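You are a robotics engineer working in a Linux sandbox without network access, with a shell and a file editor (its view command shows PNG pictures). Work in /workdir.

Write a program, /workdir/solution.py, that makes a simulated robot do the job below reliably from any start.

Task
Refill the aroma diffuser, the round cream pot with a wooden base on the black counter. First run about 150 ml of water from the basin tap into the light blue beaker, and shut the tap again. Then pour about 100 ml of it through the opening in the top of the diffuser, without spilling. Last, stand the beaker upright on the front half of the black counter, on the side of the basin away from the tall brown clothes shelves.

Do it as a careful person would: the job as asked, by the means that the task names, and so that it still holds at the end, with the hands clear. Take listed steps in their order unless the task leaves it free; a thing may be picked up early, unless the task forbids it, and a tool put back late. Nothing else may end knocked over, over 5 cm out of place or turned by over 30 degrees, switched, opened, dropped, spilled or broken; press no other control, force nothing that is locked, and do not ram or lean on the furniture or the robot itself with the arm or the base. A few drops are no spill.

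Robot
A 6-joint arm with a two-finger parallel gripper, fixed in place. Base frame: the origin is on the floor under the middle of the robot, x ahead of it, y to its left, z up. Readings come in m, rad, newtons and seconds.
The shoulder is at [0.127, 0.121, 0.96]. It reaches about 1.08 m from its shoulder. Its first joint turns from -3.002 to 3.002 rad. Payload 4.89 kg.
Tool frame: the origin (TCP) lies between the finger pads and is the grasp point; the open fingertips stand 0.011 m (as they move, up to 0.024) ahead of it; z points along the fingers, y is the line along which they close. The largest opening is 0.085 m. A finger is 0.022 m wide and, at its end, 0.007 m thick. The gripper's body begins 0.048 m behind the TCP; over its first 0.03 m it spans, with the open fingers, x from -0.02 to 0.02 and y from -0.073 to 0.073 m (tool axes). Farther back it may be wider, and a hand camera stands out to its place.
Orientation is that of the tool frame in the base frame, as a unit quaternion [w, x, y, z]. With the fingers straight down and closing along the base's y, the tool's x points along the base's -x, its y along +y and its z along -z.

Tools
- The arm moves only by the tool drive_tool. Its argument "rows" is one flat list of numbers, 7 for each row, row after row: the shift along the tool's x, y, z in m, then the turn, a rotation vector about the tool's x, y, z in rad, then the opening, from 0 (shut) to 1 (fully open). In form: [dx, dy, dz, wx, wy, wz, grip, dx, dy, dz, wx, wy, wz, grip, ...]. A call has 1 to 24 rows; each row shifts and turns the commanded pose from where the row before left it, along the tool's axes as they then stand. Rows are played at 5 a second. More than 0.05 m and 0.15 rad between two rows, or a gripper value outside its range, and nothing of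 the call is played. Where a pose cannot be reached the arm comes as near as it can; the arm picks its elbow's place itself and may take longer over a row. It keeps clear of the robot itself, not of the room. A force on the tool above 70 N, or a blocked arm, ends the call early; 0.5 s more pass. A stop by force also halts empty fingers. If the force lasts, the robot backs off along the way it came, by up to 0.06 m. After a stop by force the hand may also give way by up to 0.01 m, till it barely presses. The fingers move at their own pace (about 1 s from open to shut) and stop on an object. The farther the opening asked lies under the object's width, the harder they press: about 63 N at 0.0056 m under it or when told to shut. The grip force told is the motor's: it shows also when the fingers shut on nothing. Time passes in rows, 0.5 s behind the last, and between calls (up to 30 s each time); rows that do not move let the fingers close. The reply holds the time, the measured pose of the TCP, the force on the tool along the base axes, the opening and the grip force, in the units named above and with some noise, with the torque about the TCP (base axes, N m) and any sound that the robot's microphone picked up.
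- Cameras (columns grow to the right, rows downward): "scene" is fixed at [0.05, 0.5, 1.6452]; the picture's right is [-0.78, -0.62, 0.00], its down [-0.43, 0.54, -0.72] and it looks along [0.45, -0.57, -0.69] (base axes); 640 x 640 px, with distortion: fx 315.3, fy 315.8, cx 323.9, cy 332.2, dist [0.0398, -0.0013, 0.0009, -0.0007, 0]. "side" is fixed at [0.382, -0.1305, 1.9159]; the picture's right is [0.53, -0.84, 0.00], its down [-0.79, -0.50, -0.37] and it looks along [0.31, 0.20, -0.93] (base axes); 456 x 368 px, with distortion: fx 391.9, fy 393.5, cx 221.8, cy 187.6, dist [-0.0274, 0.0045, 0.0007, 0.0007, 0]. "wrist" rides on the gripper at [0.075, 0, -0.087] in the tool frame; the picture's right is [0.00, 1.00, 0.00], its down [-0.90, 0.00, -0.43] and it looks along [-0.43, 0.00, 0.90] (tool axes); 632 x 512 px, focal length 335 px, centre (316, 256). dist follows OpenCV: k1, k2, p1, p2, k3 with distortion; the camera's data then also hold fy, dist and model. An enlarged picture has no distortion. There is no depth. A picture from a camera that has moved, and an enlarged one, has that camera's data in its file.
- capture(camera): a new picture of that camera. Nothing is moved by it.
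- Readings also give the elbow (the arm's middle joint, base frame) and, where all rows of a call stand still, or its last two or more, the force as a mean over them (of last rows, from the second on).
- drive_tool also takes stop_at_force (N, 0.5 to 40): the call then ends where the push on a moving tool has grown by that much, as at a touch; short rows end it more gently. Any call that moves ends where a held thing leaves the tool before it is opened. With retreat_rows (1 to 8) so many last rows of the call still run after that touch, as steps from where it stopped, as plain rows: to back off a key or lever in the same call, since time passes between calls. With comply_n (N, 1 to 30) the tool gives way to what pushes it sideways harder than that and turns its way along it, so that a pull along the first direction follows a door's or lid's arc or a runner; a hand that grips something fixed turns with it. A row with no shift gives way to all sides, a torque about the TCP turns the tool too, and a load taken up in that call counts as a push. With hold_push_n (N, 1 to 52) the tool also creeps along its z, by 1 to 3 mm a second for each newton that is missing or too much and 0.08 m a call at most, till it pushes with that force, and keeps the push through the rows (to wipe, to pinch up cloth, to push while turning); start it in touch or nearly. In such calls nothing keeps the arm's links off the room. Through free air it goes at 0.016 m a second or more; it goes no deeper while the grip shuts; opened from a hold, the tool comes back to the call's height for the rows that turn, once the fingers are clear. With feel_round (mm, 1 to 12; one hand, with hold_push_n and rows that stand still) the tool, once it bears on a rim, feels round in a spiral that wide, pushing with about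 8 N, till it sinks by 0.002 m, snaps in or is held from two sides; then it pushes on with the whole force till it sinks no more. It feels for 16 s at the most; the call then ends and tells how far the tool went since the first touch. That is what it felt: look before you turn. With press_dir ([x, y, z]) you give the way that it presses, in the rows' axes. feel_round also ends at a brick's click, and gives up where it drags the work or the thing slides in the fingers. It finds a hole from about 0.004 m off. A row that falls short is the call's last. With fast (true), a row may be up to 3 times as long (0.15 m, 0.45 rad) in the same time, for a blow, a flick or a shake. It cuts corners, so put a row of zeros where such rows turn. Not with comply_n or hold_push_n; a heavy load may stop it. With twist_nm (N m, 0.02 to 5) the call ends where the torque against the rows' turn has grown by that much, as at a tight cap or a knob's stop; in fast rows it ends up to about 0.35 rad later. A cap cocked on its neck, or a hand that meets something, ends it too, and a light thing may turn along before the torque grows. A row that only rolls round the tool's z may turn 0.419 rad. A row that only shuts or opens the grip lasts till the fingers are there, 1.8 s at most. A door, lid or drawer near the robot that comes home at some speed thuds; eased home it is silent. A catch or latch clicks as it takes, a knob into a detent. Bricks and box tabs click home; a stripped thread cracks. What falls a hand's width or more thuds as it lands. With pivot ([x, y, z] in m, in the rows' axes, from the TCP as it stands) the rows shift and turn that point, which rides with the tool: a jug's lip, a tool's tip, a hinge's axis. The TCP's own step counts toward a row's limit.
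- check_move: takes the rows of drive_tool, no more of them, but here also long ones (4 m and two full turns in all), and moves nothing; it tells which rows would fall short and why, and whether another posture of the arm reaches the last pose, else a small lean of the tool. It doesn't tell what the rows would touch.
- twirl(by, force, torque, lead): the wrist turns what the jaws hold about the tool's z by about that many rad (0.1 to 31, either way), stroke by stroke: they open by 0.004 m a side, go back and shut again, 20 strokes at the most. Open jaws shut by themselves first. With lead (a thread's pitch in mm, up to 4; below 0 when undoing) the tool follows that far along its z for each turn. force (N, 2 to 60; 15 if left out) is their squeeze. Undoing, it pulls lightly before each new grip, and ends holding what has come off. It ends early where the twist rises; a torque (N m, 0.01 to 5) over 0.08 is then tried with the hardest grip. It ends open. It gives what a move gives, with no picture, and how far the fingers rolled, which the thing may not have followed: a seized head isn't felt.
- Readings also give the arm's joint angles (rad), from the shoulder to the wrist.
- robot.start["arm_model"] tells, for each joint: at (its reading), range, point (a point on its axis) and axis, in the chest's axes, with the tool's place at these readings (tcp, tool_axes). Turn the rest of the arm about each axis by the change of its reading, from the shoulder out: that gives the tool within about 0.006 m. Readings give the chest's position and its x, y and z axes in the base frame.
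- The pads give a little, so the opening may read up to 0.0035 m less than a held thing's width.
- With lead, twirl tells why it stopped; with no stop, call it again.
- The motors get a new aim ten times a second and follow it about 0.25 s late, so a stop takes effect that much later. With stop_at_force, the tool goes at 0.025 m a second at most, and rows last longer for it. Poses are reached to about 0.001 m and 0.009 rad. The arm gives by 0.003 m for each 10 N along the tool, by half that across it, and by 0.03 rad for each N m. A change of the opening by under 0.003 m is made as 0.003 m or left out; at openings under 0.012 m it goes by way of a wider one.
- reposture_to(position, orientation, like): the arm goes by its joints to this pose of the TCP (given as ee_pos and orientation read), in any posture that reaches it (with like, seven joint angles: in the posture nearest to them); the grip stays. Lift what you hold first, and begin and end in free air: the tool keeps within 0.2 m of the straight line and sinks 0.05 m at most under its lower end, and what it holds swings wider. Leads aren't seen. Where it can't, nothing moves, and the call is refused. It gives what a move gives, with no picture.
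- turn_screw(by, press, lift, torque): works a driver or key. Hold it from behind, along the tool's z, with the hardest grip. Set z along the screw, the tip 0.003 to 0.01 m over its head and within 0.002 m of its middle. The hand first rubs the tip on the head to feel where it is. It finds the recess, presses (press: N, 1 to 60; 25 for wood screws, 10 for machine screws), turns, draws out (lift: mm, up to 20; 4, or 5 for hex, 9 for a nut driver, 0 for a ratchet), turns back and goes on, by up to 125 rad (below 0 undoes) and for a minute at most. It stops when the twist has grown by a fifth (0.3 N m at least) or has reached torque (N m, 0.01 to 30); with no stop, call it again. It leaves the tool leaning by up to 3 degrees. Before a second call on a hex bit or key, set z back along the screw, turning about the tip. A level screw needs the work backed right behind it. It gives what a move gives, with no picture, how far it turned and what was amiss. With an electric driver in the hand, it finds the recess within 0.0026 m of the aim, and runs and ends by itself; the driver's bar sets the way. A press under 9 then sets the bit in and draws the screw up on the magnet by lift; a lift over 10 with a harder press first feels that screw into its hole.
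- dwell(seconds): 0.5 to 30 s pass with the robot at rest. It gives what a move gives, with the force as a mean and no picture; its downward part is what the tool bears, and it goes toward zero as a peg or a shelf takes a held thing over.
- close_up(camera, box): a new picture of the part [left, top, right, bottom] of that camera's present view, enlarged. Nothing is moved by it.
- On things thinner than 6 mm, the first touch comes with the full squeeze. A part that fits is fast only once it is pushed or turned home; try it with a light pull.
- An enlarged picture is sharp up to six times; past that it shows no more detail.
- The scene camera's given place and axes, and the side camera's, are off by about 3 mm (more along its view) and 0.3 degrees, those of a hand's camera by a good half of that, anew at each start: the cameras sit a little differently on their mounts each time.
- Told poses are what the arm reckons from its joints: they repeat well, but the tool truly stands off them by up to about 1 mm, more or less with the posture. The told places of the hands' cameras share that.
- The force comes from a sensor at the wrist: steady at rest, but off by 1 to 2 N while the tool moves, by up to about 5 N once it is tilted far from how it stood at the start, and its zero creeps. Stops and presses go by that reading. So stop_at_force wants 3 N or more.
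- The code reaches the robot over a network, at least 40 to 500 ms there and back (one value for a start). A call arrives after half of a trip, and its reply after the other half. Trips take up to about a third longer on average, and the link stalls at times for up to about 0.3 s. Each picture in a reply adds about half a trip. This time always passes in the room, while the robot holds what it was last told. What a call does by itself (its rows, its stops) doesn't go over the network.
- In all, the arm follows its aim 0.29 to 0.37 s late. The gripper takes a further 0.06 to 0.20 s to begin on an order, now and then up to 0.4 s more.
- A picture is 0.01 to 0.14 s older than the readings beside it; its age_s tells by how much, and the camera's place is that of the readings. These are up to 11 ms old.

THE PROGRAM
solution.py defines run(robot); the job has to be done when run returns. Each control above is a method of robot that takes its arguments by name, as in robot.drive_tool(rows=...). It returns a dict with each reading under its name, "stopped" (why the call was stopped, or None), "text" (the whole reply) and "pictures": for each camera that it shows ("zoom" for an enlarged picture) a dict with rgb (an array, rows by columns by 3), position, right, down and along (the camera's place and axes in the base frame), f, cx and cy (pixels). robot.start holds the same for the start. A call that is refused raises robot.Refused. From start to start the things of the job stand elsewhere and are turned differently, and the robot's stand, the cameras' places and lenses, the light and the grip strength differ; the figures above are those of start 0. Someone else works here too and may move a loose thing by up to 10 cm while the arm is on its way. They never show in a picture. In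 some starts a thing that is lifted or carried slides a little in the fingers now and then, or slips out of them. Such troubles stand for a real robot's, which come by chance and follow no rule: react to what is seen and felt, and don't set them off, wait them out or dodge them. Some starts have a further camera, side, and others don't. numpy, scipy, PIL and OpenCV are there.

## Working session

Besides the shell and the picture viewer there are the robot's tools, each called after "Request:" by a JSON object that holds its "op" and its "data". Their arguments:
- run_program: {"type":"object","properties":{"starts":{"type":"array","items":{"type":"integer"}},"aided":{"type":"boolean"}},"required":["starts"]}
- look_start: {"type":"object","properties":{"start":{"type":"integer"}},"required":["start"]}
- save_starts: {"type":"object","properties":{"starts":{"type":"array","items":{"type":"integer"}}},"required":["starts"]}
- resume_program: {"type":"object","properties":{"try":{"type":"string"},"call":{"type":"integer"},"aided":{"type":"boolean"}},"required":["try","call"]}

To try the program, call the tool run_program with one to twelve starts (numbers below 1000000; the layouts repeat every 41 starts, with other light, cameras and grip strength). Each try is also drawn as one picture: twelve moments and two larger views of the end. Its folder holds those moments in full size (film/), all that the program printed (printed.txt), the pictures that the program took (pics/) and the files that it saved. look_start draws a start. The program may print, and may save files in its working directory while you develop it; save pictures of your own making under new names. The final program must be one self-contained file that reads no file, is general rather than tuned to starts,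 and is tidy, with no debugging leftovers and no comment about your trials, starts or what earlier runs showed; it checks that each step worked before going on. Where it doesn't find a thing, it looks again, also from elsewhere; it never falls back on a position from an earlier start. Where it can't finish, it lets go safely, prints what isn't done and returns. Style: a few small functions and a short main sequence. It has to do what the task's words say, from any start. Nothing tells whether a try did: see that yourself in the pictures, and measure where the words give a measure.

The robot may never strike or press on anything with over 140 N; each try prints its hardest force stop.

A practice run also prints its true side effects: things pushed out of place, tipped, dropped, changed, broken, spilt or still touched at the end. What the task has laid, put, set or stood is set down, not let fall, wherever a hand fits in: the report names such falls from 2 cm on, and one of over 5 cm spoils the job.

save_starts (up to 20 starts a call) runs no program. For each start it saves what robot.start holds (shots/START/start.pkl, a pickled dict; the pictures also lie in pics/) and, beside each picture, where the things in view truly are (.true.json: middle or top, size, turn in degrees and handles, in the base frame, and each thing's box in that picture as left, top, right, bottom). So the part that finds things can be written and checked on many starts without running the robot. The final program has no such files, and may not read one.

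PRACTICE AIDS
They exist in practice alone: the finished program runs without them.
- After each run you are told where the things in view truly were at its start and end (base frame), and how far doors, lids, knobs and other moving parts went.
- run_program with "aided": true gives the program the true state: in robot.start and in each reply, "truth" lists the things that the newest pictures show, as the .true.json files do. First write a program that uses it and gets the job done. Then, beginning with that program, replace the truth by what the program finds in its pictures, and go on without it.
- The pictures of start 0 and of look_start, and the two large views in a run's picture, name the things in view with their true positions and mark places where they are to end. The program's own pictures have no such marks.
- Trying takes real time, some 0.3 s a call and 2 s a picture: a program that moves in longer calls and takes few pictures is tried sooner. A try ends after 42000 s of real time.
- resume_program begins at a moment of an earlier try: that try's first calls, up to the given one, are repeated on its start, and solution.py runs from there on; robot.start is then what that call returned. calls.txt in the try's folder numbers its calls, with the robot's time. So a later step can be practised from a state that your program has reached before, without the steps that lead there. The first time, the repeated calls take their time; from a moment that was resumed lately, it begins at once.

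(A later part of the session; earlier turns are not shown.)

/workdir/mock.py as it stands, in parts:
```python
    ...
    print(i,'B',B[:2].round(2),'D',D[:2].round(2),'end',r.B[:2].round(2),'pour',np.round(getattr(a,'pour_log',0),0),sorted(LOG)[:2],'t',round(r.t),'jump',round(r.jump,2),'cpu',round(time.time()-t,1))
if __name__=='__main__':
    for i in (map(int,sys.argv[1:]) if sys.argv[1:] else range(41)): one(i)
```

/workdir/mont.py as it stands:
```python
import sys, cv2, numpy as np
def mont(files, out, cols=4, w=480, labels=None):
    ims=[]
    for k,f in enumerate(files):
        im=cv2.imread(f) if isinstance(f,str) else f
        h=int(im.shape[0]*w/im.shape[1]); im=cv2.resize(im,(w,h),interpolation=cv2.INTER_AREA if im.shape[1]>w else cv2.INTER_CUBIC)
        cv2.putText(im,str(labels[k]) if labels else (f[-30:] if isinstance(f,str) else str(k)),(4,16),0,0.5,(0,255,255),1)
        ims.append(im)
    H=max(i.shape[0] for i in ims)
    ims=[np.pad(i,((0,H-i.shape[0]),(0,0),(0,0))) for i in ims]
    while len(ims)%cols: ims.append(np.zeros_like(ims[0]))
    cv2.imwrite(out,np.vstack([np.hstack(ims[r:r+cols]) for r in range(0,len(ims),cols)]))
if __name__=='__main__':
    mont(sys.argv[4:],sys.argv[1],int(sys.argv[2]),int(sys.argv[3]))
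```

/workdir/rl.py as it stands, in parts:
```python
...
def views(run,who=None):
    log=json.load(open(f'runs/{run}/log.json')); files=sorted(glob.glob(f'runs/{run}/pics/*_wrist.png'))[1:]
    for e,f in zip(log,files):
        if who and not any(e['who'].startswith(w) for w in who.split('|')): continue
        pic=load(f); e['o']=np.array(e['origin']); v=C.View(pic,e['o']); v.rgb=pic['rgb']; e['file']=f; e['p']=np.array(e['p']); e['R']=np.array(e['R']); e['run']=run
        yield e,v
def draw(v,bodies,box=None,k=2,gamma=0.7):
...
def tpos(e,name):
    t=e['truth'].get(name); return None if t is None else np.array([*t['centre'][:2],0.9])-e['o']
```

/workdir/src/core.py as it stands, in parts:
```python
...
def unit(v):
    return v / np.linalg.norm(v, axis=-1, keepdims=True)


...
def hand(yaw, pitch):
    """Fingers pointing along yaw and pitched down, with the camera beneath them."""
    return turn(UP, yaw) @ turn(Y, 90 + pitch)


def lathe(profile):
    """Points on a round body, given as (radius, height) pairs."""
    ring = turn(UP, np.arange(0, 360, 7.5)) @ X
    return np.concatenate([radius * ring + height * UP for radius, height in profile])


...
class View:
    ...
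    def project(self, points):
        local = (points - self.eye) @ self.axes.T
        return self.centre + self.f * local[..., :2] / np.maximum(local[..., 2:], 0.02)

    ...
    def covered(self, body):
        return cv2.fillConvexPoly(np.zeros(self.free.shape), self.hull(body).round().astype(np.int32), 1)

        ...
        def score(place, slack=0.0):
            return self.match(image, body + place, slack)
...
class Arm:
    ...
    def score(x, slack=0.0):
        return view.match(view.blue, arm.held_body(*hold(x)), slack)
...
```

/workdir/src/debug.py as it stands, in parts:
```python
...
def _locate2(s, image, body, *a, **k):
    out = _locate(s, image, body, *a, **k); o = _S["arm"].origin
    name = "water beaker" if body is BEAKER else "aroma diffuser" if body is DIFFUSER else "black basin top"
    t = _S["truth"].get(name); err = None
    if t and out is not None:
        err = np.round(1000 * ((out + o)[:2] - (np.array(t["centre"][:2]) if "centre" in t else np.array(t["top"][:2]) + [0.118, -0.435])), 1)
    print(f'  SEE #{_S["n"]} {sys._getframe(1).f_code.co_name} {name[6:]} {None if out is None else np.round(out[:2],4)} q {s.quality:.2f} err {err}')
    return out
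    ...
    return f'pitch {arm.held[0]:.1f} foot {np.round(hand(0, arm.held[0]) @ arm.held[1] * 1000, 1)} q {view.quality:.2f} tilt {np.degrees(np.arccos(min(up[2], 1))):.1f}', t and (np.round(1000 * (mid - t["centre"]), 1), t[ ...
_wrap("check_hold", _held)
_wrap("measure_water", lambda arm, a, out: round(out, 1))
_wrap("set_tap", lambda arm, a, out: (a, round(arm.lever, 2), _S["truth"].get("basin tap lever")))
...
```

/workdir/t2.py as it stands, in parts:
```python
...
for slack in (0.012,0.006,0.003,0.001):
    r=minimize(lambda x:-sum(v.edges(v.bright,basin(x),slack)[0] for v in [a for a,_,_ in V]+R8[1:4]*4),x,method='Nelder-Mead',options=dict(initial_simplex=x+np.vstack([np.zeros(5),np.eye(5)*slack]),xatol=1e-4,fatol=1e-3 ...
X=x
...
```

View /workdir/view/a.png

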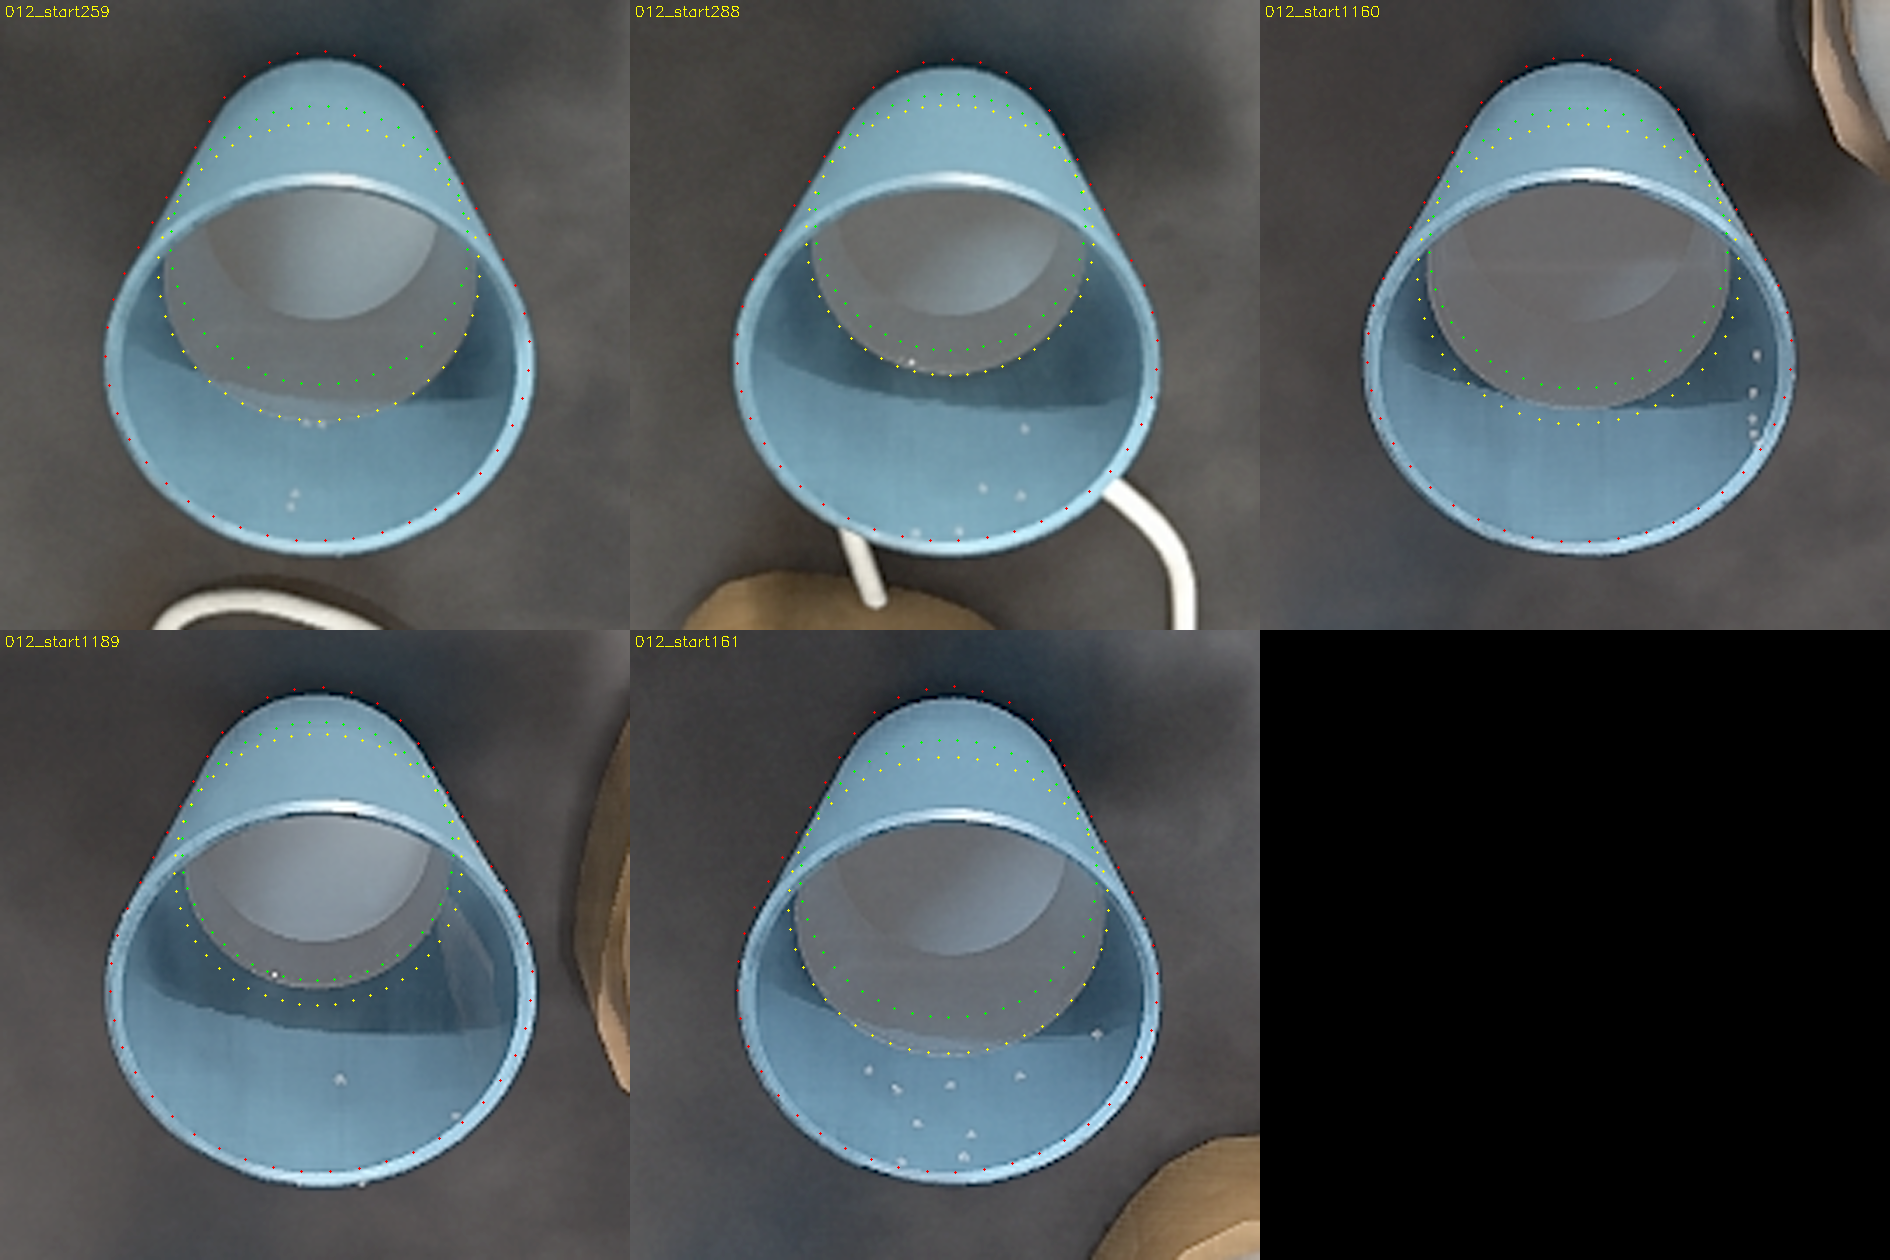

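View /workdir/view/b.png

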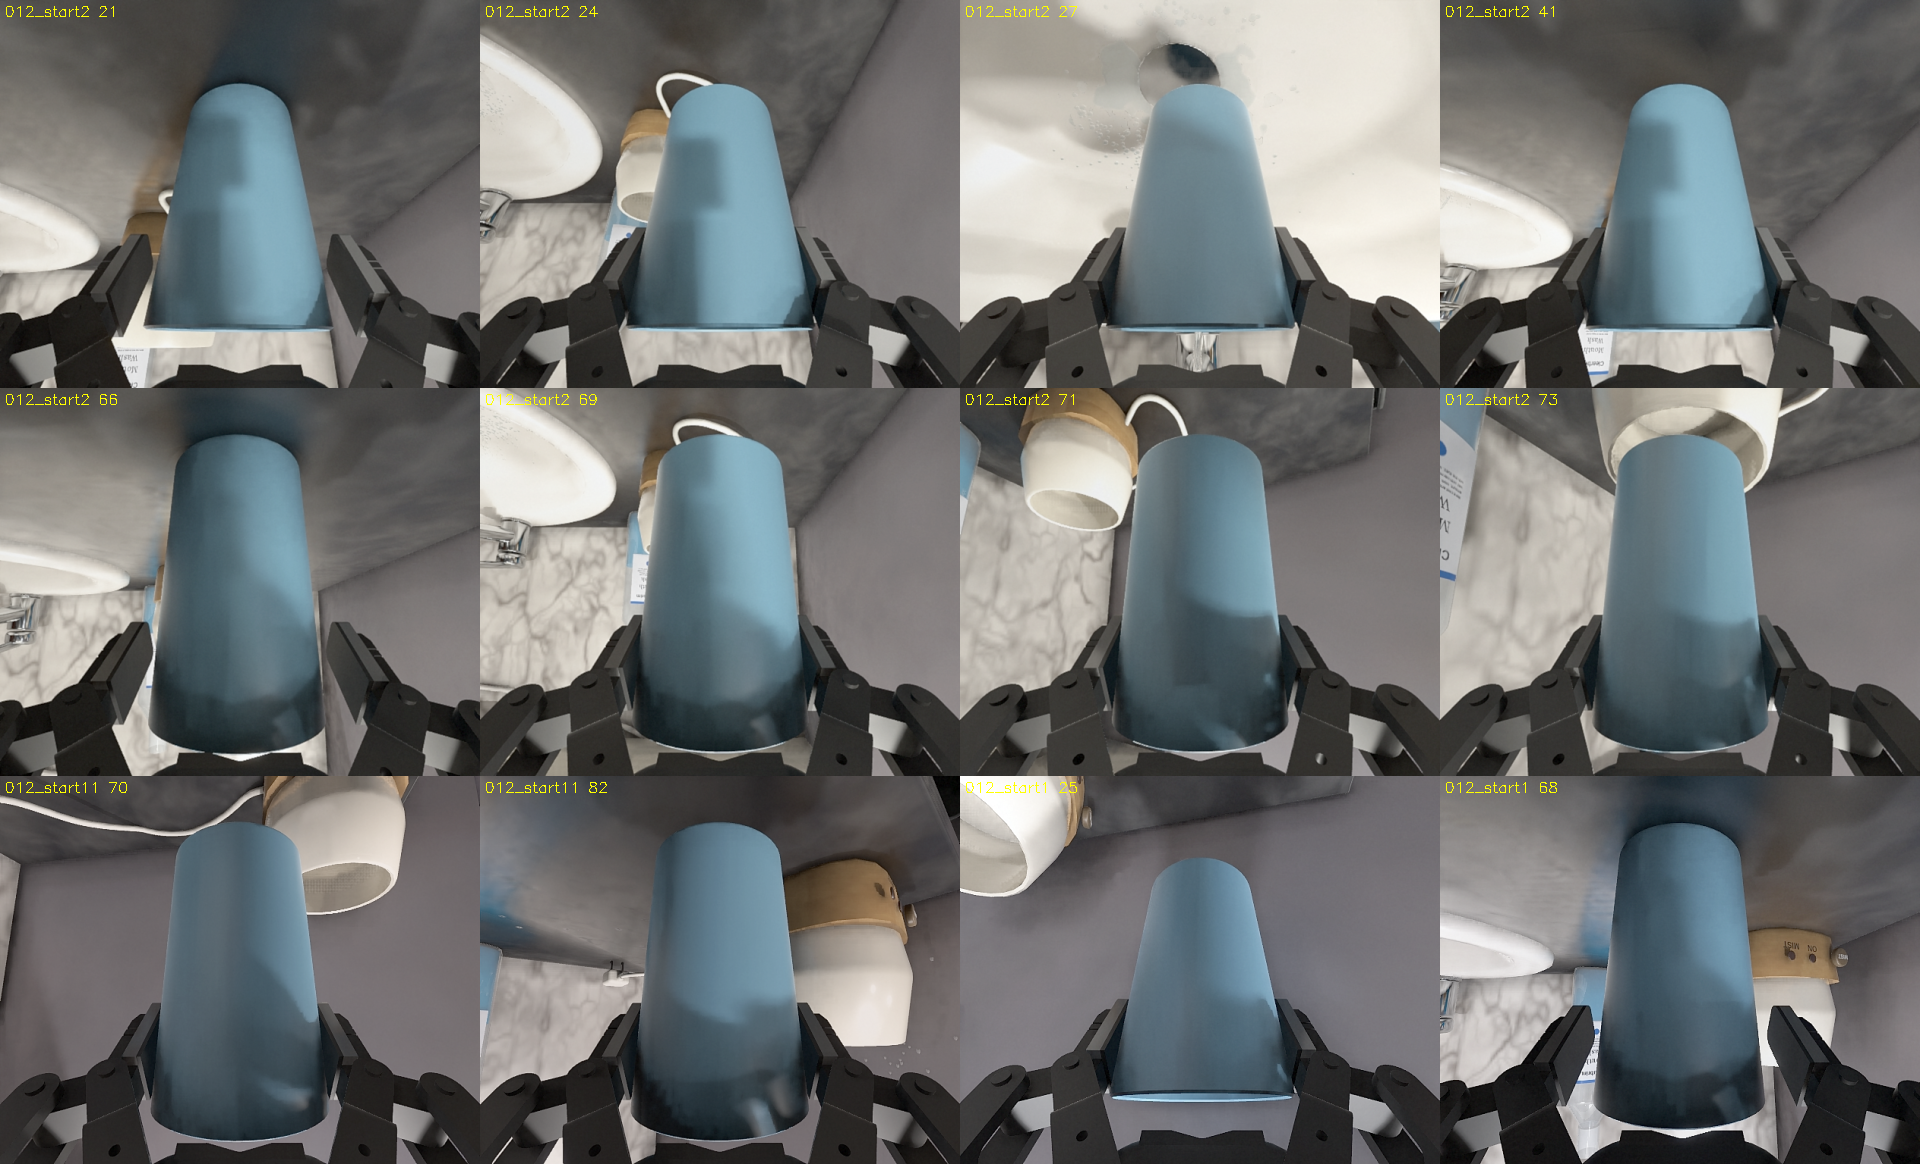

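```bash
cd /workdir && cat > t3.py <<'E'
from rl import *
from scipy import ndimage
from scipy.optimize import minimize
def edge(v,body,gap=1.0,mask=None,sat=0.5):
    hull=v.hull(body); hull=np.vstack([hull,hull[:1]]); run=np.r_[0,np.cumsum(np.linalg.norm(np.diff(hull,axis=0),axis=1))]
    o=np.column_stack([np.interp(np.arange(240)*run[-1]/240,run,c) for c in hull.T]); n=C.unit(np.roll(o,-1,0)-np.roll(o,1,0))[:,::-1]*[1,-1]
    px=np.stack([o-gap*n,o+gap*n]).transpose(2,0,1)[::-1]
    d=[np.subtract(*ndimage.map_coordinates(im,px,order=1)) for im in (v.bright,v.blue)]
    seen=ndimage.map_coordinates(v.free if mask is None else mask,px,order=0).min(0)>0
    return np.tanh(np.hypot(d[0],0.5*d[1])/sat)[seen].sum()/max(seen.sum(),50)
def opt(f,x,steps):
    for s in steps:
        r=minimize(lambda x:-f(x),x,method='Nelder-Mead',options=dict(initial_simplex=x+np.vstack([np.zeros(len(x)),np.eye(len(x))*s]),xatol=2e-5,fatol=1e-4)); x=r.x
    return x,-r.fun
if __name__=='__main__':
  ims=[]
  for run in ('012_start2','012_start11','012_start1'):
    for e,v in views(run,'measure_water'):
        T=tpos(e,'water beaker'); v.bright=cv2.GaussianBlur(np.sqrt(v.rgb.astype(np.float32)).mean(2)/4,(0,0),0.7)
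        best=max((opt(lambda x:edge(v,C.lathe([(x[2],0.11)])+T+[x[0],x[1],0]),np.array([dx,0,.0355]),(0.0007,0.0003)) for dx in(-.002,0,.002,.004)),key=lambda r:r[1]); x=best[0]
        B=T+[x[0],x[1],0]; s=f'{run} rim {np.round(x*1000,1)} {best[1]:.2f}'
        bodies=[C.lathe([(x[2],.11)])+B]
        m=v.covered(C.lathe([(0.031,.11)])+B); out=1-v.covered(C.lathe([(0.038,.11)])+B)
        y,q=opt(lambda y:edge(v,C.lathe([(y[0],0.11)])+B),np.array([.0325]),(0.0003,)); s+=f' inner {y[0]*1000:.1f}'
        y,q=opt(lambda y:edge(v,C.lathe([(y[0],y[1]),(x[2],.11)])+B,mask=out),np.array([.029,0.002]),(0.001,0.0003)); s+=f' foot {np.round(y*1000,1)}'; bodies.append(C.lathe([(y[0],y[1])])+B)
        for rng in (np.arange(0.0,0.025,0.002),np.arange(0.03,0.08,0.002)):
            c=max(((edge(v,C.lathe([(r,h)])+B,mask=m),r,h) for h in rng for r in np.arange(.024,.033,.0005)))
            y,q=opt(lambda y:edge(v,C.lathe([(y[0],y[1])])+B,mask=m),np.array(c[1:]),(0.0005,)); s+=f' | disc {np.round(y*1000,1)} {q:.2f}'; bodies.append(C.lathe([(y[0],y[1])])+B)
        print(s); c=v.project(B+[0,0,.09]); ims.append(draw(v,bodies,(c[0]-90,c[1]-90,c[0]+90,c[1]+90),3.5))
  mont(ims,'view/a.png',3,630)
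E
python3 t3.py
```

```text
012_start2 rim [ 2.9  1.3 35.3] 0.82 inner 32.5 foot [31.4  2.6] | disc [27.5 23.1] 0.43 | disc [31.9 66.3] 0.55
012_start2 rim [ 1.9  1.  36. ] 0.84 inner 33.4 foot [30.3  3.1] | disc [27.7 18.8] 0.35 | disc [29.8 48.4] 0.78
012_start11 rim [ 1.5 -0.5 36. ] 0.89 inner 33.7 foot [30.1  3.7] | disc [27.5 24.7] 0.16 | disc [31.  63.6] 0.75
012_start11 rim [ 1.6  0.2 36.1] 0.87 inner 33.5 foot [30.1  2.5] | disc [27.  19.4] 0.52 | disc [29.8 40.7] 0.74
012_start1 rim [-1.7  0.9 34.7] 0.85 inner 34.7 foot [30.8  3.9] | disc [27.  24.7] 0.39 | disc [31.1 68.7] 0.64
```

View /workdir/view/a.png

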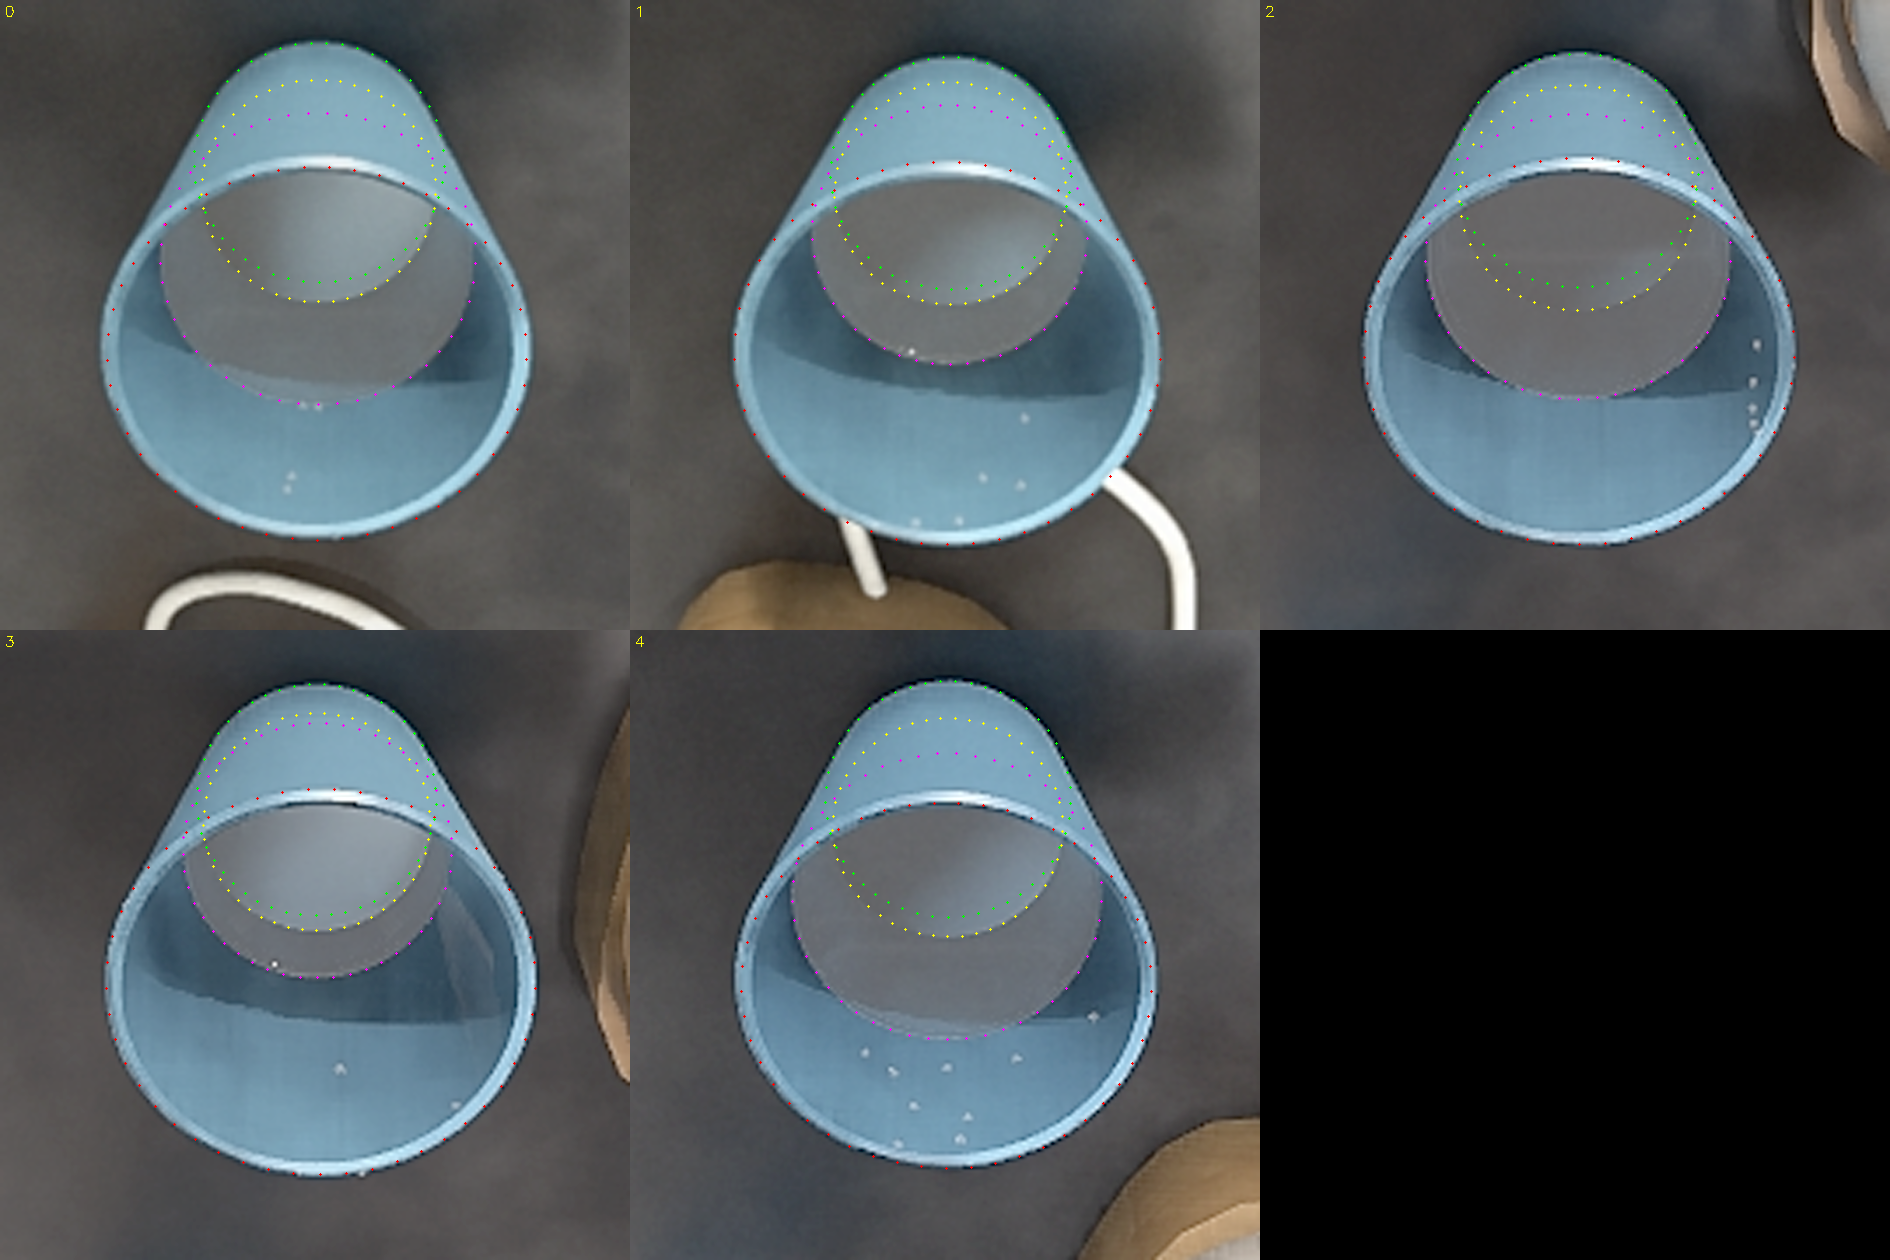

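```bash
cd /workdir && cat > t4.py <<'E'
from rl import *
from scipy import ndimage
from scipy.optimize import minimize
import time
UP=C.UP; hand=C.hand
BK=C.lathe([(0.030,0.002),(0.036,0.11)])
def match(v,image,body,slack,W):
    hull=v.hull(body); hull=np.vstack([hull,hull[:1]]); run=np.r_[0,np.cumsum(np.linalg.norm(np.diff(hull,axis=0),axis=1))]
    o=np.column_stack([np.interp(np.arange(160)*run[-1]/160,run,c) for c in hull.T]); n=C.unit(np.roll(o,-1,0)-np.roll(o,1,0))[:,::-1]*[1,-1]
    gap=max(1.2,slack*v.f/np.linalg.norm(body[0]-v.eye))
    px=np.stack([o-gap*n,o+gap*n]).transpose(2,0,1)[::-1]
    d=[np.subtract(*ndimage.map_coordinates(im,px,order=1)) for im in (v.bright,v.blue,image)]
    seen=ndimage.map_coordinates(v.free,px,order=0).min(0)>0
    w=W[slack<0.0015]
    return (w*np.tanh(2*np.hypot(d[0],0.5*d[1]))+(1-w)*np.tanh(2*d[2]))[seen].sum()/max(seen.sum(),60)
def refine(score,x,sizes):
    for s in sizes:
        x=minimize(lambda x:-score(x,s),x,method='Nelder-Mead',options=dict(initial_simplex=x+s*np.vstack([np.zeros(len(x)),np.eye(len(x))]),xatol=1e-4,fatol=1e-3)).x
    return x
if __name__=='__main__':
  rng=np.random.default_rng(0)
  for W in ((0,0),(0,1),(0.5,1),(0.3,0.7)):
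    print('W',W); t=time.time()
    for run in ('012_start2','012_start11','012_start1'):
        E=[]
        for e,v in views(run,'pick_up|put_down|measure_water|survey'):
            T=tpos(e,'water beaker'); sc=lambda x,s:match(v,v.blue,BK+T+[*x,0],s,W)
            x=refine(sc,rng.uniform(-.004,.004,2),(.006,.003,.001,.0004)); E.append(x*1000)
        E=np.array(E); s=f' {run} stand mean {E.mean(0).round(1)} sd {E.std(0).round(1)} max {abs(E-E.mean(0)).max():.1f}'; H=[]
        for e,v in views(run,'check_hold'):
            p0=55 if e['held'][0]>45 else 35; mid=-0.026*UP@hand(0,p0)
            body=lambda x:e['p']+((BK-0.06*UP)@hand(0,p0+1000*x[3])+mid+x[:3])@e['R'].T
            sc=lambda x,s:match(v,v.blue,body(x),s,W)
            x=refine(sc,rng.uniform(-.004,.004,4),(.006,.003,.001,.0004)); H.append([*(hand(0,p0)@x[:3]*1000),x[3]*1000,sc(x,0)])
        H=np.array(H); print(s,'held',H.mean(0).round(1),'sd',H.std(0).round(1), H[:,3].round(1))
    print(time.time()-t)
E
python3 t4.py; sed -n 50,64p runs/012_start2/calls.txt | cut -c1-150; tail -4 runs/012_start2/calls.txt | cut -c1-150
```

```text
W (0, 0)
 012_start2 stand mean [0.4 0.5] sd [1.4 1.1] max 2.6 held [ 3.1  0.7  0.2 -0.6  0.7] sd [0.6 0.5 0.5 1.  0.1] [ 1.6 -2.1  0.  -1.2 -1.2 -0.8 -0.7 -0.5]
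 012_start11 stand mean [ 0.5 -1.2] sd [1.4 0.8] max 3.5 held [ 2.6 -0.8  0.5 -0.1  0.8] sd [1.3 0.4 1.4 0.6 0.1] [-1.4  0.3  0.6  0.4  0.2  0.1 -0.  -0.9]
 012_start1 stand mean [-0.8  0.7] sd [3.7 1.2] max 5.8 held [ 1.9  1.2 -1.9  0.5  0.7] sd [0.8 0.2 0.5 0.6 0.1] [0.  0.  1.4]
4.041992664337158
W (0, 1)
 012_start2 stand mean [1.5 1. ] sd [0.2 0.2] max 0.5 held [ 3.1  0.7 -0.2 -0.   0.8] sd [0.3 0.5 0.2 0.5 0.1] [ 0.6  0.9 -0.1 -0.7  0.1 -0.3  0.  -0.5]
 012_start11 stand mean [ 1.3 -0.5] sd [0.5 0.5] max 0.9 held [ 2.  -1.   0.6  0.6  0.7] sd [0.6 0.3 0.3 0.4 0.1] [1.2 0.9 0.4 1.  0.1 0.5 0.7 0.1]
 012_start1 stand mean [-0.3  1. ] sd [3.  0.9] max 5.3 held [ 3.1  1.3 -2.3 -0.3  0.7] sd [0.3 0.2 0.6 0.3 0.1] [-0.5  0.1 -0.6]
3.9429378509521484
W (0.5, 1)
 012_start2 stand mean [1.5 1. ] sd [0.2 0.2] max 0.5 held [ 3.1  0.6 -0.2 -0.1  0.8] sd [0.3 0.5 0.3 0.5 0.1] [-0.6  1.  -0.2 -0.7 -0.1  0.2 -0.  -0.6]
 012_start11 stand mean [ 1.3 -0.5] sd [0.5 0.6] max 0.9 held [ 2.1 -0.9  0.5  0.7  0.7] sd [0.6 0.3 0.3 0.6 0.1] [ 1.   1.3 -0.1  1.7 -0.1  0.2  0.9  0.4]
 012_start1 stand mean [-0.9  0.9] sd [2.5 0.8] max 6.0 held [ 2.9  1.3 -2.3 -0.2  0.7] sd [0.4 0.2 0.6 0.2 0.1] [-0.5 -0.2  0.1]
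3.8999502658843994
W (0.3, 0.7)
 012_start2 stand mean [1.1 1. ] sd [0.5 0.3] max 0.9 held [ 3.   0.7  0.1 -0.3  0.7] sd [0.3 0.5 0.4 0.3 0.1] [ 0.3 -0.5 -0.3 -0.7 -0.  -0.2 -0.2 -0.7]
 012_start11 stand mean [ 1.  -0.6] sd [0.6 0.6] max 1.7 held [ 2.  -0.9  0.8  0.4  0.7] sd [0.7 0.3 0.5 0.8 0.1] [ 0.6 -0.4  0.1  2.4  0.1  0.3  0.5 -0. ]
 012_start1 stand mean [-0.6  0.9] sd [3.2 1. ] max 5.6 held [ 2.8  1.3 -2.1 -0.3  0.7] sd [0.4 0.2 0.6 0.2 0.1] [-0.2 -0.2 -0.6]
4.020136833190918
50 92.0 s drive_tool
51 93.9 s drive_tool
52 95.7 s drive_tool
53 97.8 s drive_tool
54 99.6 s drive_tool
55 99.9 s capture
56 101.4 s drive_tool
57 103.4 s drive_tool
58 107.7 s drive_tool
59 108.0 s capture
60 111.1 s drive_tool
61 111.4 s capture
62 113.4 s drive_tool
63 116.4 s drive_tool
64 116.6 s capture
87 160.0 s drive_tool
88 160.2 s capture
89 163.3 s drive_tool
90 163.5 s capture
```

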